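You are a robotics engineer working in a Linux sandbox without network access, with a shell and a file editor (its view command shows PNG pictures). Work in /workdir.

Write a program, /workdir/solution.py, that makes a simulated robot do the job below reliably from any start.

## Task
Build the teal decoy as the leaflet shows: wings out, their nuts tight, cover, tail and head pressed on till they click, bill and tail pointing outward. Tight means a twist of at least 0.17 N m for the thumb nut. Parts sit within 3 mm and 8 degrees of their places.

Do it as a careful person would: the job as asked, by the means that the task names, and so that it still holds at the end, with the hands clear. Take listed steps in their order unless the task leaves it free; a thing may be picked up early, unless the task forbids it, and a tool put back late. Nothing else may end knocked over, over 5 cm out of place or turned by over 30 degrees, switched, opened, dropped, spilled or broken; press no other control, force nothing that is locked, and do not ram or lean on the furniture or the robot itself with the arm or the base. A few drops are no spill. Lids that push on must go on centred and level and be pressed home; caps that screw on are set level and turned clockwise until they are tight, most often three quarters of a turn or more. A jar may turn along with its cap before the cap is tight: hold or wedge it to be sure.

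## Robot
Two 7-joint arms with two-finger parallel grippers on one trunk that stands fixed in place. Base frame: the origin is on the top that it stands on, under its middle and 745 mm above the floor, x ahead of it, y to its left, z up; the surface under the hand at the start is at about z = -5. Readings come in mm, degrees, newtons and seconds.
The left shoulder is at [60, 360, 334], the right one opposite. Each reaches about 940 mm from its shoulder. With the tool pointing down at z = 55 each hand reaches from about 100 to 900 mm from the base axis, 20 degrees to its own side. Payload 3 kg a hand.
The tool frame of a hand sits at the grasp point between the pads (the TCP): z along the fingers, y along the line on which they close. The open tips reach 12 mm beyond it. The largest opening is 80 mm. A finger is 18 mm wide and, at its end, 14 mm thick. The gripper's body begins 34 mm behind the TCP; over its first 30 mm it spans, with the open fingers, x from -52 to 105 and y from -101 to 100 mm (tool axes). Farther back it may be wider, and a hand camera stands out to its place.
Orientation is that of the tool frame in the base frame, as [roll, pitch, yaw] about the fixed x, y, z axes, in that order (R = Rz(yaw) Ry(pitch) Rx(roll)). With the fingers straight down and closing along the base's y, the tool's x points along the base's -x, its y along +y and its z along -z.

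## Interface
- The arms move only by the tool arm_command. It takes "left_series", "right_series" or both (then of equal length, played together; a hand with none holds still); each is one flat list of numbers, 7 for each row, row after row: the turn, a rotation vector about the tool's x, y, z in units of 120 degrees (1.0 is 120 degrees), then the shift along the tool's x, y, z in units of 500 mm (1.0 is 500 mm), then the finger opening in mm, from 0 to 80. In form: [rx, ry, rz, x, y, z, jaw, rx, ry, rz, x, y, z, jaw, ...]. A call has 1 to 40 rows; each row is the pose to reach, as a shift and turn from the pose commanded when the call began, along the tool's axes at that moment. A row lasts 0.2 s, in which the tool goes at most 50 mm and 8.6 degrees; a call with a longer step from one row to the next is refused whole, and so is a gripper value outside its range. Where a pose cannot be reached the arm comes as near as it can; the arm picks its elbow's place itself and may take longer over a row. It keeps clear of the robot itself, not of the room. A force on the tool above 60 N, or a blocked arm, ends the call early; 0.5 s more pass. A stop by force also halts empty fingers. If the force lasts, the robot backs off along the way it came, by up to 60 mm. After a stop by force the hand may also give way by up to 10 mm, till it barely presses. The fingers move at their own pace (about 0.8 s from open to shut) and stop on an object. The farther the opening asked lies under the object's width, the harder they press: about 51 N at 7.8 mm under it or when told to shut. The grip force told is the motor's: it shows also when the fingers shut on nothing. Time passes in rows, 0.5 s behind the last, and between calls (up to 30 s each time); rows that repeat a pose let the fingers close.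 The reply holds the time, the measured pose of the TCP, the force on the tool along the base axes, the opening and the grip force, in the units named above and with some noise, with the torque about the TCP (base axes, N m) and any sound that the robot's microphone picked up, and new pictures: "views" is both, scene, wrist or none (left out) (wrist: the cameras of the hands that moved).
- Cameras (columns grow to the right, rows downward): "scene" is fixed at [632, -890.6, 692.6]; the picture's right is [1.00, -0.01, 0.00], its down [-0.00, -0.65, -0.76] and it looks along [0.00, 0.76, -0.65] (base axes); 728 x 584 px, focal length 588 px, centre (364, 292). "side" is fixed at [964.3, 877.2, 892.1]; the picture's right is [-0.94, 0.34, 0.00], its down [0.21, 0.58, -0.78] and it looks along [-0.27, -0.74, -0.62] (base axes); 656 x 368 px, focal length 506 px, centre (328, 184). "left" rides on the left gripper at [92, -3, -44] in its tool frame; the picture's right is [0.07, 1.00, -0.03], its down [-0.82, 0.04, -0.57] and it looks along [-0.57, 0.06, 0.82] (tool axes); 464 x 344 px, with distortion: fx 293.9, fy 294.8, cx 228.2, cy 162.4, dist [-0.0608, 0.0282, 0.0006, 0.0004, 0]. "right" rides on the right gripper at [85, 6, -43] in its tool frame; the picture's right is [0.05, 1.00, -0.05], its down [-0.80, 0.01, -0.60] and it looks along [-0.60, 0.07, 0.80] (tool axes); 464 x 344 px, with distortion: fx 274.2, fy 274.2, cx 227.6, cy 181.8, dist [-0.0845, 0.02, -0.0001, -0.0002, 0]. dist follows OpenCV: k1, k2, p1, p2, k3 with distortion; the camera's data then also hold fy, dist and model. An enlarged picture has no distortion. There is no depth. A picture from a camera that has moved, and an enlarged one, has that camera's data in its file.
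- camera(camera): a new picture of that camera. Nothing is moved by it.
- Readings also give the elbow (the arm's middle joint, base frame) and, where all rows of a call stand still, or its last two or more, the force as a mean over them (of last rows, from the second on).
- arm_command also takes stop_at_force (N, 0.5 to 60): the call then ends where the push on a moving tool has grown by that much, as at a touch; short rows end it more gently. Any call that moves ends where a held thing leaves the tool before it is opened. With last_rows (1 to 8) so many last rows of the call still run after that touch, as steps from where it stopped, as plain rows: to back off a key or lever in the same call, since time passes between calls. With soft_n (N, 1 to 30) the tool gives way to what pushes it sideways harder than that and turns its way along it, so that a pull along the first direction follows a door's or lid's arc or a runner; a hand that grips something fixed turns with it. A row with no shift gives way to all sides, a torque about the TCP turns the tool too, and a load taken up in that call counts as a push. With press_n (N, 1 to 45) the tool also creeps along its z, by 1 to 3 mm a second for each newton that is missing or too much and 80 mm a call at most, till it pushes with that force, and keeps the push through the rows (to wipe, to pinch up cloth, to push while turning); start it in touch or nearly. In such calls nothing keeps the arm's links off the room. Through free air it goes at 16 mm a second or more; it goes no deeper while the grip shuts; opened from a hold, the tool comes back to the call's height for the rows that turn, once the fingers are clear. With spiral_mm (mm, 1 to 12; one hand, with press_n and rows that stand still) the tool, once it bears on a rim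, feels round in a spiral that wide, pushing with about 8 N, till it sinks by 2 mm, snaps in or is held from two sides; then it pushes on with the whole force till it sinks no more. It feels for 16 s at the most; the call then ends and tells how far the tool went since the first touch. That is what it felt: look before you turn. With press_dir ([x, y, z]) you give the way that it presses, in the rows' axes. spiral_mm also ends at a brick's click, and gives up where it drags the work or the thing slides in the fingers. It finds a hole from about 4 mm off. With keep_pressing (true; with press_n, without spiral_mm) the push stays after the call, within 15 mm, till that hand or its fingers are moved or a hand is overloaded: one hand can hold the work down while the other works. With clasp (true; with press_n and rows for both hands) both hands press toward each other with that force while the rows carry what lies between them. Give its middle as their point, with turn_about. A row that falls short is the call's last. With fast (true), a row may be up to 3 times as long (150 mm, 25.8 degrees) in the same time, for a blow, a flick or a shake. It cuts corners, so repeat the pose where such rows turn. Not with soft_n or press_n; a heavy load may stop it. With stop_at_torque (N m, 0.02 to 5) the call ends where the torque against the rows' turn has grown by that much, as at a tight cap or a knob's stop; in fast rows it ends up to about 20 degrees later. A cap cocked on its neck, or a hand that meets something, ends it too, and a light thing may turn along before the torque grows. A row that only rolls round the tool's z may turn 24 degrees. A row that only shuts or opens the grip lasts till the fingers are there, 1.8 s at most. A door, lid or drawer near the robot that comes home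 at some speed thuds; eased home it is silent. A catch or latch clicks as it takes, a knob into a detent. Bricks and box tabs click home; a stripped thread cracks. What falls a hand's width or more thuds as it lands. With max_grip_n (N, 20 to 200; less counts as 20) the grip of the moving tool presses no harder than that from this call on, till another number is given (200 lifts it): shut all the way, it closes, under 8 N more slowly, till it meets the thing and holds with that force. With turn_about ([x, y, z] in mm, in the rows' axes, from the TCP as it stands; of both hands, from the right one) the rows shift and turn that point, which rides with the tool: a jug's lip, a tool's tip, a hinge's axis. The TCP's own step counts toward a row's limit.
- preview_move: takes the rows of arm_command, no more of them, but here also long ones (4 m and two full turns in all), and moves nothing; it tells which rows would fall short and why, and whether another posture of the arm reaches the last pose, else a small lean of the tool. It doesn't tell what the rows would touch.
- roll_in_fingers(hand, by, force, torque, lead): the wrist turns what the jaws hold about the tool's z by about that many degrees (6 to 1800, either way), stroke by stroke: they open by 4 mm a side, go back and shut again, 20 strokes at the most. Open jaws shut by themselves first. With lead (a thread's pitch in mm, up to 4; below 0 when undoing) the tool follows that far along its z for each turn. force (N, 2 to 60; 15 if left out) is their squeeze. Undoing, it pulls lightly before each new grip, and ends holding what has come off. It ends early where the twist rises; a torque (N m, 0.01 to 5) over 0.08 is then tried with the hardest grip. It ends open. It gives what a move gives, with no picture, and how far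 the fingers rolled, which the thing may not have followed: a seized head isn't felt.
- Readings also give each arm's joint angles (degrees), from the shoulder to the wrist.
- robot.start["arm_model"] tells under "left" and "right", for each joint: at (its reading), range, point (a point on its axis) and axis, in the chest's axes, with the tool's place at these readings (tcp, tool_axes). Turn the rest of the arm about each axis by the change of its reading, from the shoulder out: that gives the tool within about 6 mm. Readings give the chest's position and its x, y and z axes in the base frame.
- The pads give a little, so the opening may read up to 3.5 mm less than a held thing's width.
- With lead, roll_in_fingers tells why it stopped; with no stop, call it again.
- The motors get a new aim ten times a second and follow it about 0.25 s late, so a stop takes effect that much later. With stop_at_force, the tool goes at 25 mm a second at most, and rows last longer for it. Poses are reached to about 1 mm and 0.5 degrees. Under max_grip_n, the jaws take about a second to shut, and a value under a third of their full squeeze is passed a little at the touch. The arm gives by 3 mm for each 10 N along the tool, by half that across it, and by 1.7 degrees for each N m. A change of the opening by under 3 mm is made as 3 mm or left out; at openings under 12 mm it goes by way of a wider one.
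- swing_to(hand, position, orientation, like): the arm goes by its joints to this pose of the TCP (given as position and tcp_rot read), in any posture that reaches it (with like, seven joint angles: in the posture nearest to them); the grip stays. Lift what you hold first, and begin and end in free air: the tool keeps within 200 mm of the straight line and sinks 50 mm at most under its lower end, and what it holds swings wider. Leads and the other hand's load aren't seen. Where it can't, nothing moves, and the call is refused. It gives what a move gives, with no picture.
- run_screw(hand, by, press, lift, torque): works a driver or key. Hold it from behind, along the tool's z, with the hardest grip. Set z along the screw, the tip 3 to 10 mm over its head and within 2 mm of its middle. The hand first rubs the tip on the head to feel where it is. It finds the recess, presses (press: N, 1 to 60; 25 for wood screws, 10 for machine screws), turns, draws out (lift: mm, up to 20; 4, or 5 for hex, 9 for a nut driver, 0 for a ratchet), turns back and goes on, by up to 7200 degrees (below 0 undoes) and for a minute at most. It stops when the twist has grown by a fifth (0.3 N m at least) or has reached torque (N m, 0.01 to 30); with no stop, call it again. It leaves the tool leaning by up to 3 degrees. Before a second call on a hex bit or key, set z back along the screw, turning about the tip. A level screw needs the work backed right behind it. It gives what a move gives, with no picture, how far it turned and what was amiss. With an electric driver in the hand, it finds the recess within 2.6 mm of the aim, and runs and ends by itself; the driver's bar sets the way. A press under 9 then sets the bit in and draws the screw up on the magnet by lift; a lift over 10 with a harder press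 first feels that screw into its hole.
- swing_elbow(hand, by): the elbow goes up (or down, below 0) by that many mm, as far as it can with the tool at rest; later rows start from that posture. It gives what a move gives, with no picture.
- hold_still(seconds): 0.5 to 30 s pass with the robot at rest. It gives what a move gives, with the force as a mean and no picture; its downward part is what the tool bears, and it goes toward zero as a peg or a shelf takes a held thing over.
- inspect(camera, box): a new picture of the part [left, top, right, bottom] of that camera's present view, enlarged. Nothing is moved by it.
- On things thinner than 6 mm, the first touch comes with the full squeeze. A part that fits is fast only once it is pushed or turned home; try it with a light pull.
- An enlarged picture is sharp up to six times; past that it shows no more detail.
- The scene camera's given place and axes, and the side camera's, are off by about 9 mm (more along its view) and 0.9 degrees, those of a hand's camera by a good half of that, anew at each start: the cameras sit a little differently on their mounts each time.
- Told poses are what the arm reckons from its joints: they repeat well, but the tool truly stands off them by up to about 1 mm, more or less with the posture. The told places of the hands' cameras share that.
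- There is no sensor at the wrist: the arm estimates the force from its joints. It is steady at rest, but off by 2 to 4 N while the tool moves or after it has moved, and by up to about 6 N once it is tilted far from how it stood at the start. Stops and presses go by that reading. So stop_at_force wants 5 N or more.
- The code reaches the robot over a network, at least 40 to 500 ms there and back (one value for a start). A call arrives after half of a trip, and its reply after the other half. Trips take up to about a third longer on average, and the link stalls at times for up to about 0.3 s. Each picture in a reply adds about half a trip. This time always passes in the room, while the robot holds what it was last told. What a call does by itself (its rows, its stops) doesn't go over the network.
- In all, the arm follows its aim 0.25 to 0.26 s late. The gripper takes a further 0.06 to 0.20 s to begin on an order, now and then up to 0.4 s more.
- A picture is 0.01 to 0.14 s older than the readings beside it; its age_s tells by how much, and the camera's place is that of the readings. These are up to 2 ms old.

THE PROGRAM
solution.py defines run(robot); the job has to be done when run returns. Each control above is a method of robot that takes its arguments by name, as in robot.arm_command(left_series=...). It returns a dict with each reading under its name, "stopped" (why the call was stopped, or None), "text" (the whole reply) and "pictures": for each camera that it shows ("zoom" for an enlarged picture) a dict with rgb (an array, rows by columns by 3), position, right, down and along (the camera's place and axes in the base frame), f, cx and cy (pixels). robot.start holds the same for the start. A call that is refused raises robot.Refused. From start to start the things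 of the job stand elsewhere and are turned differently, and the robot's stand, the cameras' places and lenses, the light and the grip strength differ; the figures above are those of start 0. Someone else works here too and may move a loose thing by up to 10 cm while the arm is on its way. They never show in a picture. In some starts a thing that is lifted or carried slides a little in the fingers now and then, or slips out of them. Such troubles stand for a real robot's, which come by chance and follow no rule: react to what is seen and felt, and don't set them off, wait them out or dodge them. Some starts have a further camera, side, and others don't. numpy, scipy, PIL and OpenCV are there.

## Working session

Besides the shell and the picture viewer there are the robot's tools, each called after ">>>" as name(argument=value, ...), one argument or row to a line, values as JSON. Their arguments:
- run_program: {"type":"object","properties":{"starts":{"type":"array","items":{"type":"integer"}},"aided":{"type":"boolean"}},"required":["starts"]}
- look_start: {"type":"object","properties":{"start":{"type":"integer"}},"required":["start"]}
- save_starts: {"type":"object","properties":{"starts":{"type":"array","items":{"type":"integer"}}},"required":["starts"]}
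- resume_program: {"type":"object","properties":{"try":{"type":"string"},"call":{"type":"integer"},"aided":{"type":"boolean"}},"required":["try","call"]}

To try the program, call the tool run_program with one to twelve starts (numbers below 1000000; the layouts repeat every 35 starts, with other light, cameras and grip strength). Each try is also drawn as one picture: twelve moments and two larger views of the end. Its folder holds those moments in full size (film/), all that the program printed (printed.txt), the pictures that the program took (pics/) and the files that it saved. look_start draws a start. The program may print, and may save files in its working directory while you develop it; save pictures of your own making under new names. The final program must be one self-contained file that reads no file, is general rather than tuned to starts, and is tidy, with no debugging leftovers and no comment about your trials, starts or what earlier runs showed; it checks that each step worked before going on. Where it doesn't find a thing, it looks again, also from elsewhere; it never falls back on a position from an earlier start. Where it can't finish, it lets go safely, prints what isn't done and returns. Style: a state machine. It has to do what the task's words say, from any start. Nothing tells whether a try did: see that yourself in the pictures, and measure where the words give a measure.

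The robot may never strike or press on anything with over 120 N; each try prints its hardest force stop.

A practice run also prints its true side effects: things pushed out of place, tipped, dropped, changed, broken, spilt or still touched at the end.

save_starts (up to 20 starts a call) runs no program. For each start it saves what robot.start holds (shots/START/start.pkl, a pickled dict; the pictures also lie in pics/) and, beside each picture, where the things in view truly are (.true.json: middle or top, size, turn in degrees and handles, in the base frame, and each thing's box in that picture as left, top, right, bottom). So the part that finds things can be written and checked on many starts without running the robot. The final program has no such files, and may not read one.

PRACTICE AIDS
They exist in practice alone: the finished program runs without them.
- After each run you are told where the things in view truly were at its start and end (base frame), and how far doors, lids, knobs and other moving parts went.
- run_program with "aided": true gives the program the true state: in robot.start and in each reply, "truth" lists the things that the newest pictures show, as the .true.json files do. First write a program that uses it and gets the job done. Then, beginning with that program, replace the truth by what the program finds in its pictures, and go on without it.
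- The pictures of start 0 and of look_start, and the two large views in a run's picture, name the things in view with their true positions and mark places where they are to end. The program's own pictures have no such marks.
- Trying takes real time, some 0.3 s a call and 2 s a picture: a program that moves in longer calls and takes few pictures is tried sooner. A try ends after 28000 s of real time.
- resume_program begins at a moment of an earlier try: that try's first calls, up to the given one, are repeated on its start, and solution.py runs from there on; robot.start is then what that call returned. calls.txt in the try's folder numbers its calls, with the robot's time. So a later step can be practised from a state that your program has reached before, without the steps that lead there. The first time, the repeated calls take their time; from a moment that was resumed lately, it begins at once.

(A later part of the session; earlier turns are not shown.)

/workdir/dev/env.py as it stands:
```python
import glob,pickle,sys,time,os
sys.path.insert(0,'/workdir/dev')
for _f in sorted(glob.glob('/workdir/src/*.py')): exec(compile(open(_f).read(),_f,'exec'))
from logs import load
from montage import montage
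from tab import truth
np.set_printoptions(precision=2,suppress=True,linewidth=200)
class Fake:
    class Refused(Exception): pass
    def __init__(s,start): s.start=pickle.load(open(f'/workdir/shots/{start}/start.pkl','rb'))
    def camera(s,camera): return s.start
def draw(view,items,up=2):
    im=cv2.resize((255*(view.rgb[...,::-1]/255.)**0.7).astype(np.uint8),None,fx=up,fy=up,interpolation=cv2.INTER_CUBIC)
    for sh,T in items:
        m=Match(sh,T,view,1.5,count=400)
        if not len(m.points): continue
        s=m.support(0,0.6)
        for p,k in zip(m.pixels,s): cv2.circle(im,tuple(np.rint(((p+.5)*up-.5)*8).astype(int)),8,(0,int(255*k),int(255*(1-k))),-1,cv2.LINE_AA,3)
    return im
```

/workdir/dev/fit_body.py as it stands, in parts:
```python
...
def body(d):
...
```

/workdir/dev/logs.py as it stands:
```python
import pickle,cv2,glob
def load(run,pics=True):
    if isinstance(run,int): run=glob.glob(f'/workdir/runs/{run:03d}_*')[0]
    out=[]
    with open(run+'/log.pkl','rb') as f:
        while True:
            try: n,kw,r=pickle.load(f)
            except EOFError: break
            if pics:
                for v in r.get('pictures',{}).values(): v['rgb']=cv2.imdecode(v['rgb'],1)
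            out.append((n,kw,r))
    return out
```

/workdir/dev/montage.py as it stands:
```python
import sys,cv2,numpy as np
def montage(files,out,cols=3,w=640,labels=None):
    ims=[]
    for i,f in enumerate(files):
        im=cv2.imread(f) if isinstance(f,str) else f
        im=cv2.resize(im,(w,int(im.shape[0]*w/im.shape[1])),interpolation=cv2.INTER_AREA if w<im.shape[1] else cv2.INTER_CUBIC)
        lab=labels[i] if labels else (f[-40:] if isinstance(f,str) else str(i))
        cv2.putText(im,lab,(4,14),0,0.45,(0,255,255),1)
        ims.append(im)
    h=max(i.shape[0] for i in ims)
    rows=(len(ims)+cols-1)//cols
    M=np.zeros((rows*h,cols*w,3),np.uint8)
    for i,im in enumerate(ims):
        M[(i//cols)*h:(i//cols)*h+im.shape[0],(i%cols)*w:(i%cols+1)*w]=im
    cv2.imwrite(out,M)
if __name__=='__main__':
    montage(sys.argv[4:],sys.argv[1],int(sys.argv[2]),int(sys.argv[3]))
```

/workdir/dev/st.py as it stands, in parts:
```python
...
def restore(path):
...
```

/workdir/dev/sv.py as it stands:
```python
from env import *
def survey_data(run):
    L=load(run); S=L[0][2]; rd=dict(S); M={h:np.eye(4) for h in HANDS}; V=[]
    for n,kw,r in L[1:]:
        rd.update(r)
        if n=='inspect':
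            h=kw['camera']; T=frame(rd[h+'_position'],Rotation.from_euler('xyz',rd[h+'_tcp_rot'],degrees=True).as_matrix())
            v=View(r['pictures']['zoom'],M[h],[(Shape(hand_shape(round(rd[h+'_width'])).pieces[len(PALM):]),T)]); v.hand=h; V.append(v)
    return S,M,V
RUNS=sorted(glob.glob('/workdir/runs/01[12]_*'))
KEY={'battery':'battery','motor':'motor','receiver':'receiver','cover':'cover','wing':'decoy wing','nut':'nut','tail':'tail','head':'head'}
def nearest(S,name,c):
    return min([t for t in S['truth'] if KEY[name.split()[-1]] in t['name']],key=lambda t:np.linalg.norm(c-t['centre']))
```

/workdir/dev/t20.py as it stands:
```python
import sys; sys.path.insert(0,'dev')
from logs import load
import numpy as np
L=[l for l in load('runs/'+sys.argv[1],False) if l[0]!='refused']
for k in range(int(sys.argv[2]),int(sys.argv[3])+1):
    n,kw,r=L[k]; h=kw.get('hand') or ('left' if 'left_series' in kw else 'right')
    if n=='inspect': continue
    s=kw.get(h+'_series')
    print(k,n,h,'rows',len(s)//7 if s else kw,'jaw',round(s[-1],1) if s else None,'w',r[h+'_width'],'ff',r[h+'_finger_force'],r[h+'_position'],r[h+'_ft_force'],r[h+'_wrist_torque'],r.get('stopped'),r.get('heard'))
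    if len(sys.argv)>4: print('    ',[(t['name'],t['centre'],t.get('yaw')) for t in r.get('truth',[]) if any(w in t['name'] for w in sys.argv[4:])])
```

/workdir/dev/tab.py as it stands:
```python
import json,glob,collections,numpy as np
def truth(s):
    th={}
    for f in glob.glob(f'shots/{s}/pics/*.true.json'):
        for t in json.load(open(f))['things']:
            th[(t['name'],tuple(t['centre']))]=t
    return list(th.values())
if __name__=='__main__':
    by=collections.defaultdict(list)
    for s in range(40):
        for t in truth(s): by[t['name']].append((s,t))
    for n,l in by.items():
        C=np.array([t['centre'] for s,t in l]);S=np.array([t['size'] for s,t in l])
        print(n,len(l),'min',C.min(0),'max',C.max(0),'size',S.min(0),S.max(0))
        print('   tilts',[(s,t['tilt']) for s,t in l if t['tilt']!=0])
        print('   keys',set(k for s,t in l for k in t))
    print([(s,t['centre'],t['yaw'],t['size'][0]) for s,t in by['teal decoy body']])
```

```bash
cd /workdir && python3 dev/t20.py 027_start66 364 412 | cut -c1-260; ls runs/027_start66/film; sed -n 390,412p runs/027_start66/calls.txt | cut -c1-200
```

```text
364 arm_command right rows 1 jaw 0.0 w 22.4 ff 30.2 [519.6, 22.8, 132.1] [1.5, 1.2, 1.3] [0.01, 0.13, 0.05] None None
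365 arm_command right rows 21 jaw 0.0 w 22.4 ff 30.1 [519.6, 22.9, 103.3] [0.6, -0.3, 1.8] [-0.05, -0.06, 0.24] stopped in row 19 (right hand): the force on the tool changed by as much as was asked; the commanded pose now lies on the row's line, as far along a
366 arm_command left rows 27 jaw 80.0 w 79.7 ff 0.0 [470.2, 540.0, 300.0] [0.7, 0.8, -1.5] [-0.16, -0.08, -0.02] None None
367 roll_in_fingers right rows {'hand': 'right', 'by': 720, 'force': 18, 'torque': 0.08, 'lead': 1.0} jaw None w 35.8 ff 0.1 [519.0, 19.5, 101.7] [0.0, -0.5, 0.3] [0.23, -0.02, 0.13] None None
368 arm_command right rows 1 jaw 35.8 w 35.8 ff 0.0 [519.8, 22.8, 100.8] [0.1, -0.5, 0.1] [0.26, -0.04, 0.08] None None
369 roll_in_fingers right rows {'hand': 'right', 'by': 720, 'force': 18, 'torque': 0.08, 'lead': 1.0} jaw None w 35.8 ff 0.0 [519.3, 19.2, 97.8] [0.4, -0.6, 0.9] [0.15, 0.1, 0.12] None None
370 arm_command right rows 1 jaw 35.8 w 35.8 ff 0.1 [519.2, 22.4, 99.3] [0.8, -1.5, 0.2] [0.27, 0.07, 0.11] None None
371 roll_in_fingers right rows {'hand': 'right', 'by': 720, 'force': 18, 'torque': 0.08, 'lead': 1.0} jaw None w 35.8 ff 0.1 [518.6, 19.0, 96.6] [-0.7, -1.6, 0.6] [0.31, -0.18, 0.03] None None
372 arm_command right rows 1 jaw 35.8 w 35.8 ff 0.1 [519.3, 23.1, 98.0] [-0.2, -1.6, -0.4] [0.49, -0.14, -0.08] None None
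373 roll_in_fingers right rows {'hand': 'right', 'by': 720, 'force': 18, 'torque': 0.08, 'lead': 1.0} jaw None w 35.8 ff 0.1 [519.3, 19.4, 96.6] [-0.4, -1.6, 2.2] [0.34, 0.05, 0.01] the twist at the wrist rose to the torque asked for None
374 arm_command right rows 2 jaw 35.8 w 35.8 ff 0.0 [518.6, 19.3, 141.3] [0.8, -0.5, 1.2] [0.24, 0.07, 0.01] None None
375 arm_command right rows 8 jaw 80.0 w 79.7 ff 0.1 [497.7, -43.4, 233.6] [0.7, -1.4, 1.5] [0.25, 0.03, 0.09] None None
377 arm_command right rows 26 jaw 80.0 w 79.7 ff 0.0 [621.4, 0.4, 210.5] [-0.1, -3.0, 2.1] [0.36, -0.14, 0.03] None None
379 arm_command right rows 37 jaw 80.0 w 79.7 ff 0.1 [470.9, -540.9, 299.0] [-0.5, -1.4, 1.7] [0.27, -0.15, 0.02] None None
380 arm_command right rows 25 jaw 80.0 w 79.7 ff 0.1 [506.6, -41.3, 359.9] [0.0, -1.9, 2.0] [0.24, -0.12, 0.01] None None
382 arm_command right rows 26 jaw 80.0 w 79.7 ff 0.0 [362.8, -17.6, 339.1] [1.4, -0.6, 1.2] [0.22, 0.21, 0.06] None None
384 arm_command right rows 32 jaw 80.0 w 79.7 ff 0.0 [543.0, 35.6, 337.7] [-0.7, -0.4, 1.5] [0.07, 0.07, 0.05] None None
385 arm_command right rows 15 jaw 80.0 w 79.7 ff 0.1 [593.7, 51.6, 339.0] [-0.1, -0.1, 0.6] [0.04, -0.11, -0.11] None None
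387 arm_command right rows 8 jaw 80.0 w 79.7 ff 0.0 [555.1, 34.1, 244.4] [-0.1, 1.7, 0.8] [-0.01, -0.05, -0.03] None None
389 arm_command right rows 26 jaw 80.0 w 79.7 ff 0.0 [520.2, -54.8, 229.3] [0.5, 0.2, 0.4] [0.19, -0.03, 0.23] None None
391 arm_command right rows 21 jaw 80.0 w 79.7 ff 0.0 [467.8, -539.8, 301.6] [-0.2, -0.5, 0.4] [0.05, 0.05, 0.22] None None
392 arm_command left rows 33 jaw 35.8 w 35.8 ff 0.0 [518.0, 44.4, 133.9] [-0.5, 2.4, -0.1] [-0.15, -0.09, 0.07] None None
393 arm_command left rows 6 jaw 35.8 w 35.8 ff 0.1 [519.2, 20.9, 127.6] [0.1, 2.2, -1.2] [-0.29, 0.12, 0.03] None None
394 arm_command right rows 3 jaw 0.0 w 0.0 ff 23.3 [467.8, -539.7, 301.6] [-0.2, -0.5, 0.4] [0.03, 0.04, 0.23] None None
395 arm_command right rows 36 jaw 0.0 w 0.0 ff 23.4 [349.7, -122.9, 148.1] [-0.5, -2.6, -0.6] [0.36, -0.29, 0.19] None None
396 arm_command right rows 37 jaw 0.0 w 0.0 ff 23.3 [349.5, -122.9, 148.0] [-0.6, -2.5, -0.6] [0.34, -0.3, 0.21] None None
397 arm_command left rows 8 jaw 35.8 w 35.8 ff 0.0 [519.1, 21.2, 97.6] [-1.2, -0.8, 0.4] [0.11, -0.08, 0.31] None None
398 roll_in_fingers left rows {'hand': 'left', 'by': 45, 'force': 60, 'torque': 0.29000000000000004, 'lead': 1.0} jaw None w 35.5 ff 0.1 [518.8, 21.2, 97.2] [-1.0, 1.0, -1.5] [-0.1, -0.09, -0.02] None None
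399 arm_command right rows 2 jaw 0.0 w 0.0 ff 23.7 [356.4, -116.3, 176.5] [-0.4, -2.3, 0.8] [0.45, -0.06, 0.02] None None
400 arm_command right rows 29 jaw 0.0 w 0.0 ff 23.6 [472.2, -539.1, 299.2] [0.4, -0.5, 1.2] [0.15, 0.17, -0.01] None None
401 arm_command left rows 2 jaw 35.5 w 35.5 ff 0.0 [519.0, 21.9, 142.5] [-1.4, 0.0, -0.5] [0.01, -0.24, -0.07] None None
402 arm_command left rows 32 jaw 35.8 w 35.5 ff 0.1 [482.4, 404.8, 260.1] [-1.6, -1.0, 0.7] [0.2, -0.23, -0.08] None None
403 arm_command left rows 17 jaw 35.8 w 35.5 ff 0.2 [470.6, 540.2, 299.1] [0.6, -1.5, -1.1] [0.14, -0.16, 0.09] None None
404 swing_to left rows {'hand': 'left', 'position': [470.0, 540.0, 300.0], 'orientation': [180, 0, 180], 'like': [-20.491403068206548, -14.973934915849197, -3.1207034390363444, 140.09918707147062, -0.9917276600399733, 54.8555666892475, -22.93904682851644]} jaw
405 arm_command left rows 33 jaw 35.8 w 35.5 ff 0.0 [518.0, 43.2, 136.1] [-0.8, 2.0, -1.4] [-0.08, 0.08, -0.02] None None
406 arm_command left rows 6 jaw 35.8 w 35.5 ff 0.1 [520.2, 21.7, 128.0] [-1.2, 0.6, -1.0] [-0.24, -0.06, 0.07] None None
407 arm_command left rows 8 jaw 35.8 w 35.5 ff 0.0 [520.0, 20.9, 98.4] [-0.5, 0.4, 0.3] [-0.06, -0.01, 0.22] None None
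408 roll_in_fingers left rows {'hand': 'left', 'by': 720, 'force': 18, 'torque': 0.08, 'lead': 1.0} jaw None w 35.8 ff 0.0 [519.3, 21.5, 97.6] [-1.5, -0.8, 0.4] [0.1, -0.17, -0.14] the twist at the wrist rose to the torque asked for None
409 arm_command left rows 2 jaw 35.8 w 35.8 ff 0.0 [519.3, 21.6, 142.9] [-1.1, -0.6, -3.2] [0.07, -0.11, -0.16] None None
410 arm_command left rows 8 jaw 80.0 w 80.0 ff 0.0 [501.4, 41.8, 249.1] [-1.8, -0.2, -2.7] [0.13, -0.14, -0.08] None None
412 arm_command left rows 25 jaw 80.0 w 80.0 ff 0.1 [581.9, 49.8, 237.4] [-1.6, 1.1, -2.4] [-0.27, -0.02, 0.07] None None
00_0s.png
01_51s.png
02_93s.png
03_209s.png
04_295s.png
05_511s.png
06_720s.png
07_1124s.png
08_1355s.png
09_1681s.png
10_2014s.png
11_2404s.png
390 1271.7 s inspect
391 1278.5 s arm_command
392 1286.5 s arm_command
393 1288.6 s arm_command
394 1290.8 s arm_command
395 1296.7 s arm_command
396 1297.7 s arm_command
397 1300.2 s arm_command
398 1314.2 s roll_in_fingers
399 1315.4 s arm_command
400 1322.1 s arm_command
401 1323.3 s arm_command
402 1334.1 s arm_command
403 1338.4 s arm_command
404 1343.3 s swing_to
405 1351.0 s arm_command
406 1353.0 s arm_command
407 1355.4 s arm_command
408 1377.7 s roll_in_fingers
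409 1378.9 s arm_command
410 1381.9 s arm_command
411 1382.2 s inspect
412 1388.4 s arm_command
```

```bash
cd /workdir && sed -n '/^EXAMINE right wing/,$p' runs/027_start89/out.txt | grep -v "found " | cut -c1-220 | head -80; ls runs/027_start89
```

```text
EXAMINE right wing  #178 t=469
   examined 0.73 [ 587.47 -343.83   12.16] 9.4
PLAN right wing  #182 t=481
   plan False [('right', 1.6, 2.3, 7), ('right', 1.3, 3.1, 5)]
PICK right wing  #182 t=481
   last look 0.80 [-0.14  0.31  0.01 -0.08  0.02  0.04]
   took 26.6 27.4 [-0.6 -0.5 -0.8] [0.51 0.35]
   lifted [ 0.8 -0.6 -0.5]
ALIGN right wing  #189 t=502
   body merit 0.59 [-0.02 -0.7  -0.05 -0.    0.   -0.06]
   body merit 0.65 [ 0.56  0.79 -0.34  0.   -0.01  0.17]
   held merit 0.70 0.70 [ 0.36  0.11  0.05 -0.47 -1.96 -0.11]
SEAT right wing  #197 t=529
      [198 arm_command] stopped in row 21 (right hand): the force on the tool changed by as much as was asked; the commanded pose now lies on the row's line, as far along as the tool got
   short -0.3 [-1.7 -1.3  1.5] [ 0.36  0.31 -0.27]
CHECK right wing  #200 t=537
   body merit 0.57 [ 2.09 -0.18  0.05  0.01 -0.01  1.39]
   body merit 0.59 [-0.54  0.82  0.8   0.02 -0.02 -0.01]
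   check 0.75 [  0.03  -0.39   8.34 -12.33   8.65   0.55]
Trouble: the right wing is not seen in its place
RECOVER right wing  #205 t=553
   body anew [0.47 0.32 0.47 0.32 0.47 0.32 0.32 0.47] [-0.15 -0.39 -0.81  0.06  0.06 -0.1 ]
CHECK right wing  #213 t=578
   body merit 0.59 [ 0.25 -0.27  0.25 -0.   -0.   -0.  ]
   body merit 0.56 [ 0.68 -0.55 -0.61  0.   -0.    0.26]
   check 0.74 [  0.18  -0.55   8.29 -12.07   7.93   0.65]
Trouble: the right wing is not seen in its place
RECOVER right wing  #218 t=597
   body anew [0.48 0.32 0.48 0.33 0.48 0.33 0.33 0.48] [-0.89  0.88  0.4  -0.    0.01 -0.18]
CHECK right wing  #226 t=622
   body merit 0.58 [ 0.26 -0.19 -0.07  0.    0.    0.09]
   body merit 0.56 [-0.26  0.29  0.45  0.01 -0.01 -0.19]
   check 0.75 [  0.22  -0.33   8.42 -12.3    8.02   0.7 ]
Trouble: the right wing is not seen in its place
RECOVER right wing  #231 t=641
   body anew [0.47 0.33 0.48 0.33 0.47 0.33 0.33 0.47] [-0.06 -0.11 -0.35 -0.01  0.01  0.02]
SEARCH right wing  #238 t=664
CHOOSE right wing  #270 t=699
Trouble: the right wing is not found
RECOVER right wing  #270 t=699
   body anew [0.47 0.31 0.47 0.3  0.47 0.3  0.31 0.47] [-0.13 -0.17 -0.26 -0.    0.    0.06]
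SEARCH right wing  #277 t=750
CHOOSE right wing  #308 t=784
EXAMINE right wing  #308 t=784
   doubtful 0.27 [719.22 -75.88  41.43] 22.4
   examined 0.23 [700.06 -81.45  44.62] 9.2
Trouble: the right wing is not where it was
RECOVER right wing  #315 t=833
   body anew [0.47 0.32 0.47 0.32 0.31 0.47 0.32 0.47] [ 0.42  0.11  0.16 -0.    0.   -0.06]
SEARCH right wing  #322 t=864
CHOOSE right wing  #354 t=897
EXAMINE right wing  #354 t=897
log.pkl
out.txt
pics
printed.txt
solution.py
state_112.pkl
state_135.pkl
state_178.pkl
state_270.pkl
state_308.pkl
state_354.pkl
state_64.pkl
state_87.pkl
```

```bash
cd /workdir && python3 dev/t20.py 027_start89 184 204 | cut -c1-230; ls runs/027_start89/pics | sed -n 1,400p | awk -F_ '$1>=190 && $1<=206'; cat runs/027_start89/printed.txt | tail -5; cat src/b_parts.py
```

```text
184 arm_command right rows 20 jaw 35.7 w 36.0 ff 0.0 [594.7, -418.9, 57.4] [-0.8, -0.3, 1.3] [-0.04, -0.01, -0.02] None None
186 arm_command right rows 1 jaw 35.7 w 36.0 ff 0.1 [593.8, -417.9, 57.1] [-0.2, 0.0, 0.9] [0.06, -0.04, 0.08] None None
187 arm_command right rows 12 jaw 35.7 w 36.0 ff 0.1 [589.3, -417.2, 12.6] [-0.6, -0.6, -0.9] [0.07, -0.03, 0.08] None None
188 arm_command right rows 3 jaw 0.0 w 26.6 ff 46.0 [589.3, -417.2, 12.7] [-0.6, -0.5, -0.8] [0.07, -0.03, 0.07] None None
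189 arm_command right rows 2 jaw 0.0 w 26.6 ff 45.6 [590.6, -418.1, 57.2] [0.2, -1.1, -1.3] [0.05, 0.15, -0.05] None None
190 arm_command left rows 25 jaw 80.0 w 79.4 ff 0.0 [469.2, 540.5, 299.1] [-0.3, -0.6, -1.3] [0.08, -0.14, -0.31] None None
191 swing_to left rows {'hand': 'left', 'position': [470.0, 540.0, 300.0], 'orientation': [180, 0, 180], 'like': [-20.490945336619383, -14.94538079199693, -3.1208823374342867, 140.08909272259723, -0.9855798947573688, 54.8446107082
192 arm_command right rows 34 jaw 0.0 w 26.6 ff 45.4 [660.3, -95.8, 137.5] [0.1, -0.9, -1.5] [0.01, -0.1, 0.05] None None
193 arm_command right rows 14 jaw 0.0 w 26.6 ff 46.1 [677.3, -14.7, 123.4] [-0.2, 0.1, 0.0] [-0.09, -0.05, 0.13] None None
194 arm_command left rows 26 jaw 80.0 w 79.4 ff 0.0 [745.5, 117.5, 258.6] [-0.7, 1.4, -1.4] [-0.21, 0.15, -0.09] None None
197 arm_command right rows 1 jaw 0.0 w 26.6 ff 46.3 [677.4, -13.9, 118.8] [-0.7, -1.6, -1.3] [-0.03, -0.1, 0.0] None None
198 arm_command right rows 21 jaw 0.0 w 26.6 ff 46.1 [678.0, -13.8, 82.9] [-1.7, -1.3, 1.5] [0.21, -0.17, 0.11] stopped in row 21 (right hand): the force on the tool changed by as much as was asked; the commanded pose now lies on 
199 arm_command right rows 3 jaw 33.4 w 33.6 ff 0.1 [678.0, -13.7, 83.0] [-1.1, -1.2, 0.7] [0.16, -0.22, 0.05] None None
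200 arm_command right rows 2 jaw 33.4 w 33.6 ff 0.0 [679.3, -17.3, 127.2] [0.3, -0.6, 0.5] [-0.03, -0.01, -0.04] None None
201 arm_command left rows 26 jaw 80.0 w 79.4 ff 0.1 [469.6, 540.5, 299.9] [-0.1, -0.1, -0.7] [0.07, 0.02, -0.14] None None
202 arm_command right rows 11 jaw 80.0 w 79.7 ff 0.0 [697.0, -137.8, 230.7] [0.4, -0.9, -0.2] [0.1, 0.07, -0.03] None None
204 arm_command right rows 28 jaw 80.0 w 79.7 ff 0.0 [615.5, -55.3, 211.1] [2.8, -1.1, 0.7] [0.1, 0.18, 0.25] None None
191_zoom.json
191_zoom.png
193_zoom.json
193_zoom.png


# ---------------------------------------------------------------- the kit, at its nominal size

DECK = 64.0                  # height of the body's deck; the body's frame lies on it, with x toward the tail
POST_X, POST_Y, PEG_X = -8.62, 43.3, 85.65
POCKETS = {'battery': (-43.08, -12.61, 14.28), 'motor': (-6.1, 21.53, 16.66), 'receiver': (29.45, 43.57, 12.83)}
PITCH = 1.0                  # of the studs' thread
SNUG, TIGHT = 0.08, 0.17     # twists of a nut, in N m
BOARD = 12.0                 # thickness of the boards that parts may lie on


def body_shape():
    a = np.arange(48) * 2 * np.pi / 48
    oval = np.c_[np.cos(a), np.sin(a)]
    oval = np.sign(oval) * abs(oval) ** 0.8 * [135, 65.5]
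    girths = (0.869, -DECK), (0.963, -52), (1, -33.6), (0.978, -15), (0.886, 0)
    pieces = [Solid([np.c_[oval * k - [0.94, 0], np.full(48, z)] for k, z in girths], soft_rings=[-1], weight=0.1)]
    pieces += [Mark(rectangle(x0, x1, -y, y), Z, tint='black') for x0, x1, y in POCKETS.values()]
    post = [rounded_box(27.08, 23.31, 0, 7.67, 2.57, 'black', flat_foot=True),
            rounded_box(10.07, 10.07, 7.67, 19.28, 0.8, flat_foot=True, weight=0.3),
            lathe([(2.76, 19.28), (2.76, 31.2), (1.76, 32.4)], weight=0.3)]
    for side, peg in ((-1, 8.57), (1, 5.66)):
        pieces += [rounded_box(97.18, 2.82, 0, 4.43, 0.8, 'black', flat_foot=True).moved(shift(y=side * 20.24)),
                   rounded_box(2.82, 43.3, 0, 4.43, 0.8, 'black', flat_foot=True).moved(shift(side * 47.18)),
                   lathe([(peg, 0), (peg, 9.8), (peg - 1.37, 11.37)], 'black').moved(shift(side * PEG_X))]
        pieces += [piece.moved(shift(POST_X, side * POST_Y)) for piece in post]
    return Shape(pieces)


def leaflet_shape(margin=0):
    return Shape([block(-305, -8, -210 - margin, 210 + margin, 0, 1, 'label').moved(turn(Y, 60))])


def box_shape(dx, dy, height, tint):
    x, y = dx / 2, dy / 2
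    label = Mark(rectangle(1.9 - x, x - 1.9, height - 22.7, height - 12.05, y + 0.22)[:, [0, 2, 1]], Y, tint='label')
    line = Mark(rectangle(1 - y, y - 1, height - 8.85, height - 7.65, x + 0.1)[:, [2, 0, 1]], X, tint='ink')
    return Shape([rounded_box(dx, dy, 0, height, 1.5, tint)]
                 + [mark.moved(turn(Z, a)) for mark in (label, line) for a in (0, 180)])


def cover_shape():
    shell = rounded_box(103.8, 49.95, 0, 23.15, 8.62, flat_foot=True)
    return Shape([Solid(shell.rings), Mark(rectangle(-48.9, 48.9, -22, 22), -Z, weight=0.3)])


def wing_shape(side):
    blade = np.array([[-15.93, 12.42], [-25.51, 44.89], [-25.33, 77.01], [-8.22, 129.64], [12.93, 156.08],
                      [31.91, 121.6], [40.4, 82.36], [38.6, 33.72], [17.64, 11.77]])[::-side] * [1, side]
    near, far = side * 26.03, side * 80.97
    return Shape([rounded_box(26.77, 24.52, 0, 13.61, 1.41),
                  Solid([np.c_[blade, np.full(9, z)] for z in (6.75, 8.25)]),
                  Mark(rectangle(-5.33, 5.33, -5.33, 5.33, 13.61), Z, tint='ink'),
                  Mark(rectangle(-5.33, 5.33, -5.33, 5.33), -Z, tint='ink', weight=0.3),
                  Mark(rectangle(11.04, 34.85, near, far, 8.25), Z, tint='green'),
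                  Mark(rectangle(11.04, 4.7, near, far, 8.25), Z, closed=False)])


def nut_shape():
    return Shape([lathe([(12.08, 4.8), (12.08, 14.45)]), lathe([(8.21, 0), (8.21, 4.8)]),
                  Mark(circle(3.17, 14.45), Z, tint='ink'), Mark(circle(4.19), -Z)])


def tail_shape():
    half = np.array([[7.78, 11.01], [40.22, 21.06], [54.84, 11.5]])
    fan = np.vstack([half * [1, -1], [62.23, 0], half[::-1]])
    return Shape([lathe([(15.33, 0), (15.33, 15.57), (13.78, 17.32)]),
                  Solid([np.c_[fan, z + 0.311 * fan[:, 0]] for z in (8.42, 9.92)])])


def head_shape():
    pieces = [lathe([(20.12, 0), (17.64, 6)], seamless=[1]), lathe([(17.64, 6), (16.26, 14.14)], seamless=[0, 1]),
              lathe([(16.26, 14.14), (16.39, 34)]), Mark(circle(10.32), -Z, tint='ink'),
              ellipsoid([26.73, 18.18, 20.14]).moved(shift(-2.87, 0, 42.28)),
              ellipsoid([4.23, 8.03, 22.49], 'ink').moved(shift(-38.65, 0, 33.63) @ turn(Y, 76.11))]
    for side in (1, -1):
        patch = shift(5.82, side * 14.3, 45.67) @ turn(Z, -side * 8.84) @ turn(Y, 93.99)
        pieces += [ellipsoid([2.73] * 3, 'ink').moved(shift(-11.4, side * 15.59, 47.18)),
                   ellipsoid([6.34, 3.76, 12.56], 'green').moved(patch)]
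    return Shape(pieces)


class Grasp:
    """A pose of the tool in a part's frame; firm says that the part can be put in place from it."""

    def __init__(self, pose, width, cost, firm):
        self.pose, self.width, self.cost, self.firm = pose, width, cost, firm


def pinch(point, closing, width, firm=False, cost=0.0):
    """Where the pads may bite on a part and along which line; the fingers may come from any side of it."""
    closing = spin(np.radians(closing) * Z) @ X if np.isscalar(closing) else closing
    approach = -Z if abs(closing[2]) < 0.5 else Y
    return frame(point, np.c_[np.cross(closing, approach), closing, approach]), width, firm, cost


class Part:
    """One part of the kit: what it is like, where it belongs and where it is now.

    place is its origin on the body and turns are the yaws that fit there; depth is how far it sinks from
    the first touch; fastening is 'rest', 'click' or 'screw'; ups are its axes that may point up as it
    lies, and odd_ups those that may after a fall; twins are the turns about its middle that leave it
    looking much the same.
    """

    def __init__(self, name, shape, scale, place, turns, depth, fastening, pinches, colour, ups, odd_ups, twins=()):
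        self.name, self.shape, self.depth, self.fastening = name, shape.scaled(scale), depth * scale, fastening
        self.goals = [frame(np.multiply(place, scale)) @ turn(Z, a) for a in turns]
        self.colour, self.ups, self.any_ups = colour, unit(ups), unit(ups + odd_ups)
        self.twins = [frame(self.shape.middle) @ T @ frame(-self.shape.middle) for T in (np.eye(4), *twins)]
        self.grasps = [grasp for T, width, firm, cost in pinches
                       for grasp in self.grasps_about(frame(T[:3, 3] * scale, T[:3, :3]), width * scale, firm, cost)]
        self.pose, self.mounted = None, False
        self.fast = fastening == 'rest'   # whether it needs no more pressing or turning

    def squared(self, pose):
        """The same pose; a nut on its rim is turned about its axis so that one of its pinches is level."""
        on_rim = self.fastening == 'screw' and abs(pose[2, 2]) < 0.98
        return pose @ turn(Z, heading(pose[2]) + 90) if on_rim else pose

    def releases(self, grasp):
        """How the hand may stand to the part once it has put it down: a nut that is let go askew falls flat."""
        slips = (-30, 30) if self.fastening == 'screw' else ()
        return [grasp] + [Grasp(grasp.pose @ shift(z=7) @ turn(Y, a) @ shift(z=-7), grasp.width, 3, False) for a in slips]

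    def grasps_about(self, bite, width, firm, cost):
        for angle in (*range(-180, 180, 15), -5, 5):
            T = bite @ turn(Y, angle) @ shift(z=-7)
            x, y, z = carry(invert(T), self.shape.skin(1.5)).T
            between = y[(abs(x) < 9.5) & (z > -6) & (z < 12.5)]
            if len(between) == 0 or abs(np.ptp(between) - width) > 5:
                continue
            T = T @ shift(y=(between.min() + between.max()) / 2)
            for pose in (T, T @ turn(Z, 180)):
                if box_distance(hand_boxes(width + 7, swept=True), carry(invert(pose), self.shape.skin())) > 0.5:
                    yield Grasp(pose, np.ptp(between), cost, firm and abs(angle) <= 30)


def kit(scale):
    """The parts in the order of the leaflet's steps."""
    parts = []
    for name, dx, dy, height, colour in (('battery', 29.78, 27.82, 55.96, 'red'), ('motor', 26.9, 32.65, 44.2, 'grey'),
                                         ('receiver', 13.45, 24.98, 34.59, 'blue')):
        depth = height - 17.1
        pinches = [pinch((0, 0, z), axis, width, z > height - 5, cost) for z in (height - 3, height / 2, 9)
                   for axis, width, cost in ((Y, dy, 0), (X, dx, 0.3))]
        pinches += [pinch((0, 0, height / 2), Z, height, cost=1)]
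        parts.append(Part(name, box_shape(dx, dy, height, colour), scale, (np.mean(POCKETS[name][:2]), 0, -depth),
                          (0, 180), depth, 'rest', pinches, colour, [Z, X, Y], [X + Z / 3, Y + Z / 3, X + Y],
                          [turn(X, 180), turn(Z, 90), turn(Z, 90) @ turn(X, 180)]))
    pinches = [pinch((x, 0, 10), Y, 50, abs(x) < 25, abs(x) / 30) for x in (-30, -18, 0, 18, 30)]
    pinches += [pinch((x, y, 11.6), Z, 23.2, cost=2) for x in (-30, 30) for y in (-12, 12)]
    parts.append(Part('cover', cover_shape(), scale, (0, 0, 0), (0, 180), 4.4, 'click', pinches, 'brown', [Z],
                      [-Z, Y, Z + Y / 4], [turn(X, 180)]))
    for side, name in ((1, 'right wing'), (-1, 'left wing')):
        pinches = [pinch((0, 0, z), X, 26.8, z > 5, cost) for z, cost in ((4, 0), (8, 0), (11, 0.7), (13, 2))]
        pinches += [pinch((x, 0, 14.1), Y, 24.5, cost=2 + abs(x) / 5) for x in (-5, 0, 5)]
        pinches += [pinch((x, side * y, 7.5), Z, 1.5) for x, y in ((-10, 65), (25, 85))]
        parts.append(Part(name, wing_shape(side), scale, (POST_X, side * POST_Y, 7.67), (0,), 11.6, 'rest', pinches,
                          'brown', [Z, Z + 0.3 * Y, Z - 0.3 * Y], [-Z, Z + 0.3 * X, Z - 0.3 * X]))
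    pinches = [pinch((0, 0, z), a, 24.2, z > 10) for a in range(0, 180, 30) for z in (11.5, 7)]
    for side, name in ((1, 'right nut'), (-1, 'left nut')):
        parts.append(Part(name, nut_shape(), scale, (POST_X, side * POST_Y, 21.28), range(0, 360, 30), 11.1, 'screw',
                          pinches, 'brass', [Z, X], [X + 0.8 * Z], [turn(X, 180)]))
    pinches = [pinch((0, 0, z), 90 + a, 30.7, z > 6, abs(a) / 20 + abs(z - 9) / 5)
               for z, a in ((9, 0), (9, 20), (9, -20), (12.5, 0), (5.5, 0))]
    pinches += [pinch((x, y, 9.2 + 0.311 * x), unit([-0.311, 0, 1]), 1.5, cost=1) for x, y in ((52, 0), (47, 6), (47, -6))]
    pinches += [pinch((0, 0, 8.7), Z, 17.3, cost=1)]
    parts.append(Part('tail', tail_shape(), scale, (PEG_X, 0, 0), (0,), 11.4, 'click', pinches, 'black', [Z],
                      [X / 6 - Z, X / 7 + Y, X / 7 - Y, Z - 0.6 * X]))
    pinches = [pinch((-2.9, 0, 39), Y, 36.5, True), pinch((-2.9, 0, 31), Z, 62.4, cost=3)]
    pinches += [pinch((0, 0, 15), a, 35) for a in range(0, 180, 15)]
    parts.append(Part('head', head_shape(), scale, (-PEG_X, 0, 0), (0,), 11.4, 'click', pinches, 'rust',
                      [Z] + [(0, y, z) for y in (1, -1) for z in (0.25, -0.07, -0.5)],
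                      [-X, 0.6 * Y - X, -0.6 * Y - X, X / 4 + Y, X / 4 - Y, 0.7 * X + Z]))
    return parts
```

```bash
cd /workdir; cat dev/t31.py; cat dev/logs.py; cat dev/st.py; cat dev/sub.py
```

```text
from st import *
def views_between(run,mounts,a,b):
    f=open(run+'/log.pkl','rb'); rd={}; V=[]; k=-1
    while k<b:
        try: n,kw,r=pickle.load(f)
        except EOFError: break
        if n=='refused': continue
        k+=1; rd.update(r)
        if n=='inspect' and k>a:
            h=kw['camera']; P=r['pictures']['zoom']; P['rgb']=cv2.imdecode(P['rgb'],1); T=frame(rd[h+'_position'],Rotation.from_euler('xyz',rd[h+'_tcp_rot'],degrees=True).as_matrix())
            V.append(View(P,mounts[HANDS.index(h)],[(Shape(hand_shape(80).pieces[len(PALM):]),T)]))
    return V
def crops(views,point,items,r=40,up=4):
    out=[]
    for v in views:
        u=v.project(np.array([point]))[0]
        if not v.holds(u[None],5)[0]: continue
        im=np.pad(draw(v,items,up),((r*up,r*up),(r*up,r*up),(0,0)))
        out.append(im[int(u[1]*up):int(u[1]*up)+2*r*up,int(u[0]*up):int(u[0]*up)+2*r*up])
    return np.hstack(out)
if __name__=='__main__':
    run='runs/023_start42'
    job,b,L=restore(run+'/state_306.pkl')
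    V=views_between(run,[a.mount for a in b.arms],274,306); ch=Chart(V,b.table)
    p=b.parts[7]; p.pose=None; th=b.things(); lv=[b.table,b.table+BOARD]
    G=ch.guesses(p.shape,p.ups,lv,1-footprint(th))
    for g in G:
        T,m=fit_part(p,g,ch.showing(carry(g,p.shape.corners)),th,count=110)
        print(carry(g,p.shape.middle),lean(g[:3,2]).round(),'->',carry(T,p.shape.middle),lean(T[:3,2]).round(),'%.2f %.2f'%(m,ch.likeness(p,T,th)))
    T,m=ch.find(p,p.ups,lv,th,1-footprint(th)); print(m,carry(T,p.shape.middle),b.table)
    cv2.imwrite('tmp/v.png',crops(V,carry(T,p.shape.middle),[(p.shape,T)]))
import pickle,cv2,glob
def load(run,pics=True):
    if isinstance(run,int): run=glob.glob(f'/workdir/runs/{run:03d}_*')[0]
    out=[]
    with open(run+'/log.pkl','rb') as f:
        while True:
            try: n,kw,r=pickle.load(f)
            except EOFError: break
            if pics:
                for v in r.get('pictures',{}).values(): v['rgb']=cv2.imdecode(v['rgb'],1)
            out.append((n,kw,r))
    return out
from env import *
def restore(path):
    R=pickle.load(open(path,'rb')); run=os.path.dirname(path); L=load(run,False)
    class F:
        class Refused(Exception): pass
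        start=pickle.load(open(run+'/log.pkl','rb'))[2]
        def camera(s,camera): return s.start
    for v in F.start['pictures'].values(): v['rgb']=cv2.imdecode(v['rgb'],1)
    job=Job(F()); b=job.bench
    b.body,b.table,b.hull,b.parts,b.fixtures,b.spots,job.leaflet=R['body'],R['table'],b.hull.scaled(R['scale']),kit(R['scale']),R['fixtures'],R['spots'],R['leaflet']
    for a,m in zip(b.arms,R['mounts']): a.mount[:]=m
    for p,(T,m) in zip(b.parts,R['parts']): p.pose,p.mounted=T,m
    for n,kw,r in [l for l in L[1:] if l[0]!='refused'][:R['n']]: b.arms[0].readings.update(r)
    return job,b,L
def topview(b,path='tmp/v.png',extra=()):
    im=np.full((600,1300,3),255,np.uint8); px=lambda P:np.c_[650-P[:,1],850-P[:,0]].astype(np.int32)
    for (u,v),r in zip(px(b.spots),b.spots[:,3]):
        if r>0: cv2.circle(im,(int(u),int(v)),int(1+r/12),(0,170,0) if r>50 else (150,220,150),-1)
    for u,v in px(b.fixtures[::3]): cv2.circle(im,(int(u),int(v)),0,(0,140,255))
    for k,(sh,T) in enumerate(b.things()+list(extra)):
        for s in sh.solids: cv2.polylines(im,[cv2.convexHull(px(carry(T,s.rings.reshape(-1,3))))],True,(0,0,0) if k<len(b.things()) else (0,0,255))
    cv2.imwrite(path,cv2.resize(im,None,fx=.75,fy=.75,interpolation=cv2.INTER_AREA))
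def sub(p,*pairs):
    s=open(p).read()
    for a,b in zip(pairs[::2],pairs[1::2]):
        assert s.count(a)==1,(p,a,s.count(a)); s=s.replace(a,b)
    open(p,'w').write(s)
```

```bash
cd /workdir && cat > dev/t41.py <<'E'
from t31 import *
run='runs/027_start89'
job,b,L=restore(run+'/state_178.pkl')
f=open(run+'/log.pkl','rb'); k=-1; ims=[]
while k<206:
    n,kw,r=pickle.load(f)
    if n=='refused': continue
    k+=1
    if n=='inspect' and k>190:
        im=cv2.imdecode(r['pictures']['zoom']['rgb'],1)[:,:,::-1]; ims.append(cv2.resize(im,(int(im.shape[1]*420/im.shape[0]),420)))
w=max(i.shape[1] for i in ims); ims=[np.pad(i,((0,0),(0,w-i.shape[1]),(0,0))) for i in ims]
cv2.imwrite('tmp/v.png',np.vstack([np.hstack(ims[:2]),np.hstack(ims[2:4])]))
print(b.body, b.body@b.parts[4].goals[0])
for l in [l for l in L if l[0]!='refused'][197:201]: print(l[2]['right_position'],l[2]['right_tcp_rot'])
E
python3 dev/t41.py
```

```text
[[ -0.91   0.42  -0.   650.56]
 [ -0.42  -0.91   0.    22.11]
 [  0.     0.     1.    59.99]
 [  0.     0.     0.     1.  ]] [[ -0.91   0.42  -0.   677.38]
 [ -0.42  -0.91   0.   -14.26]
 [  0.     0.     1.    67.92]
 [  0.     0.     0.     1.  ]]
[677.4, -13.9, 118.8] [-179.9, 3.2, -64.6]
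[678.0, -13.8, 82.9] [-179.6, 3.3, -65.0]
[678.0, -13.7, 83.0] [-179.6, 3.3, -65.0]
[679.3, -17.3, 127.2] [-179.6, 3.3, -65.0]
```

View /workdir/tmp/v.png

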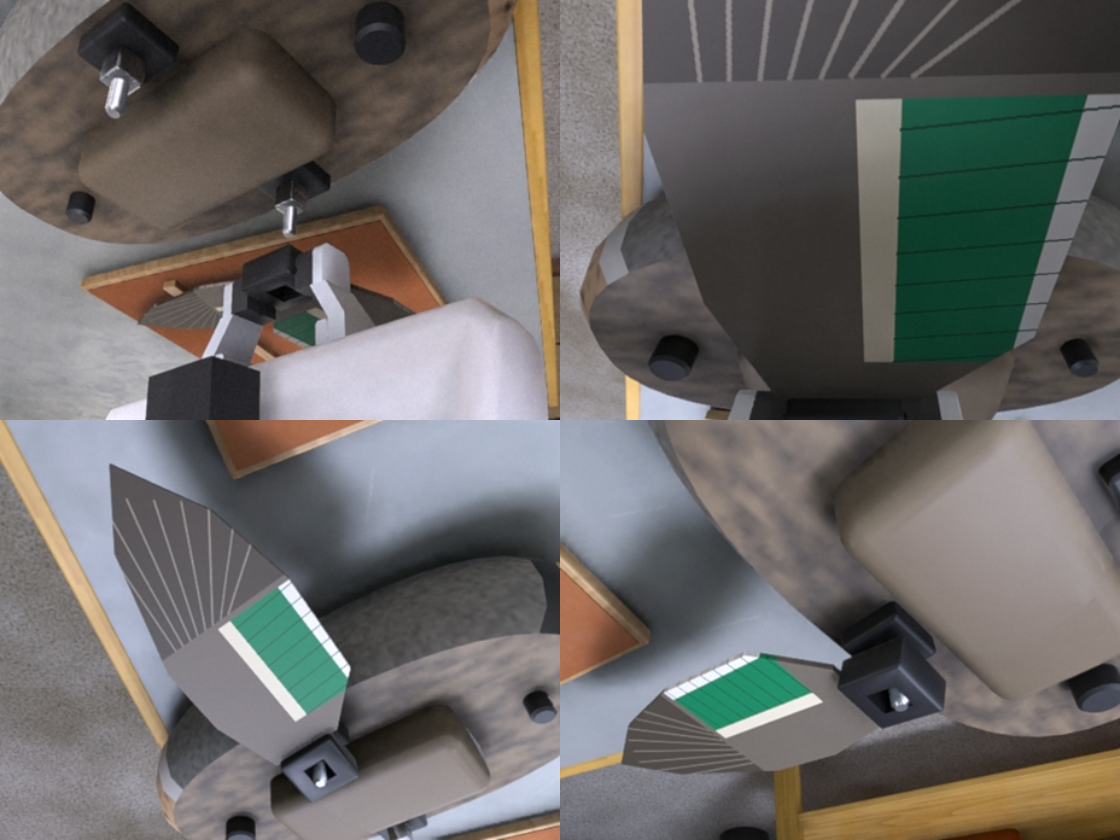

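```bash
cd /workdir && grep -h -A3 "^CHECK.*wing" runs/02[4-7]*/out.txt | grep "check" | awk '{gsub(/[\[\]]/," "); h=sqrt($3*$3+$4*$4+$5*$5); a=sqrt($6*$6+$7*$7+$8*$8); printf "%.1f/%.1f ", h,a}'; echo; grep -l "would meet" runs/*/out.txt; grep -h "would meet\|out of reach" runs/02[4-7]*/out.txt | cut -c1-200; ls runs/027_start66/state*; cat dev/env.py; cat dev/t14.py; ls dev
```

```text
0.7/3.4 0.9/4.3 0.7/3.2 0.5/3.6 0.8/3.4 0.8/3.8 0.5/3.5 0.4/3.3 0.8/3.5 0.6/3.6 0.5/3.4 0.8/4.0 0.7/3.4 0.4/3.5 0.6/3.3 0.5/3.4 0.6/3.5 0.8/3.8 0.7/3.4 0.7/3.6 0.4/3.4 0.4/3.3 0.6/3.2 0.7/3.8 0.8/4.4 0.7/4.0 0.8/3.4 1.0/3.5 0.7/4.3 0.8/3.7 0.9/3.6 0.8/3.4 0.7/3.3 0.8/3.5 0.6/3.4 0.7/3.5 0.8/3.5 0.5/3.6 0.6/3.5 0.7/3.6 0.7/3.5 0.7/3.6 0.7/3.9 0.7/3.5 0.7/3.5 0.7/3.6 8.3/15.1 8.3/14.5 8.4/14.7 
runs/027_start66/out.txt
      [395 arm_command] right hand out of reach, approached as far as the arm can: row 25 (row 25: the arm would meet the other arm; short by 21.0 mm and 5.0 degrees)
      [396 arm_command] right hand out of reach, approached as far as the arm can: row 1 (row 1: the arm would meet the other arm; short by 4.0 mm and 1.0 degrees)
runs/027_start66/state_120.pkl
runs/027_start66/state_155.pkl
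runs/027_start66/state_179.pkl
runs/027_start66/state_202.pkl
runs/027_start66/state_243.pkl
runs/027_start66/state_266.pkl
runs/027_start66/state_294.pkl
runs/027_start66/state_347.pkl
runs/027_start66/state_439.pkl
runs/027_start66/state_487.pkl
runs/027_start66/state_535.pkl
runs/027_start66/state_570.pkl
runs/027_start66/state_622.pkl
runs/027_start66/state_672.pkl
runs/027_start66/state_69.pkl
runs/027_start66/state_711.pkl
import glob,pickle,sys,time,os
sys.path.insert(0,'/workdir/dev')
for _f in sorted(glob.glob('/workdir/src/*.py')): exec(compile(open(_f).read(),_f,'exec'))
from logs import load
from montage import montage
from tab import truth
np.set_printoptions(precision=2,suppress=True,linewidth=200)
class Fake:
    class Refused(Exception): pass
    def __init__(s,start): s.start=pickle.load(open(f'/workdir/shots/{start}/start.pkl','rb'))
    def camera(s,camera): return s.start
def draw(view,items,up=2):
    im=cv2.resize((255*(view.rgb[...,::-1]/255.)**0.7).astype(np.uint8),None,fx=up,fy=up,interpolation=cv2.INTER_CUBIC)
    for sh,T in items:
        m=Match(sh,T,view,1.5,count=400)
        if not len(m.points): continue
        s=m.support(0,0.6)
        for p,k in zip(m.pixels,s): cv2.circle(im,tuple(np.rint(((p+.5)*up-.5)*8).astype(int)),8,(0,int(255*k),int(255*(1-k))),-1,cv2.LINE_AA,3)
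    return im
from sv import *
cal=pickle.load(open('tmp/cal2.pkl','rb')); F=pickle.load(open('tmp/found.pkl','rb')); GR=pickle.load(open('tmp/ground.pkl','rb'))
for run in [r for r in RUNS if len(sys.argv)<2 or r.split('start')[1] in sys.argv[1:]]:
    job=Job(Fake(int(run.split('start')[1]))); b=job.bench; B,k,_=cal[run]; b.body,b.hull,b.parts,b.table=B,b.hull.scaled(k),kit(k),B[2,3]-DECK*k
    b.fixtures=np.vstack([carry(shift(290),leaflet_shape(5).skin(10)),GR[run][0]]); b.spots=GR[run][1]; S=load(run,False)[0][2]
    for p in b.parts: p.pose=p.squared(F[run][p.name]); c=carry(p.pose,p.shape.middle); p.pose[:3,3]+=nearest(S,p.name,c)['centre']-c
    txt=[]; t0=time.time()
    for it in range(16):
        if job.choose() is State.REVIEW: break
        p=job.part; H=p is b.waiting()[0] and b.plan(p,p.pose); aside=not H; H=H or b.plan_aside(p,p.pose)
        if not H: txt.append(p.name+' FAIL'); p.pose,p.mounted=B@p.goals[0],True; continue
        d=' '.join('%s%d/%.0f'%(h.arm.name[0],lean(-(h.pose@h.grasp.pose)[:3,2]),h.room) for h in H)
        txt.append(p.name.split()[-1]+(' ASIDE ' if aside else ' ')+d); p.pose,p.mounted=H[-1].pose,not aside
    print(run[-7:],'%.0fs'%(time.time()-t0),'; '.join(txt))
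build.py
collect.py
data.py
dims.py
env.py
exp.py
exp_nut.py
fit_body.py
fit_parts.py
handpic.py
iktest.py
lib0.py
logs.py
logwrap.py
montage.py
nuts.py
replay.py
st.py
stable.py
sub.py
sum.py
sv.py
t1.py
t10.py
t11.py
t12.py
t13.py
t14.py
t15.py
t16.py
t17.py
t18.py
t2.py
t20.py
t21.py
t22.py
t23.py
t24.py
t25.py
t26.py
t27.py
t28.py
t29.py
t3.py
t30.py
t31.py
t32.py
t33.py
t34.py
t35.py
t36.py
t37.py
t38.py
t39.py
t4.py
t40.py
t41.py
t5.py
t6.py
t7.py
t8.py
t9.py
tab.py
tab2.py
tr.sh
```

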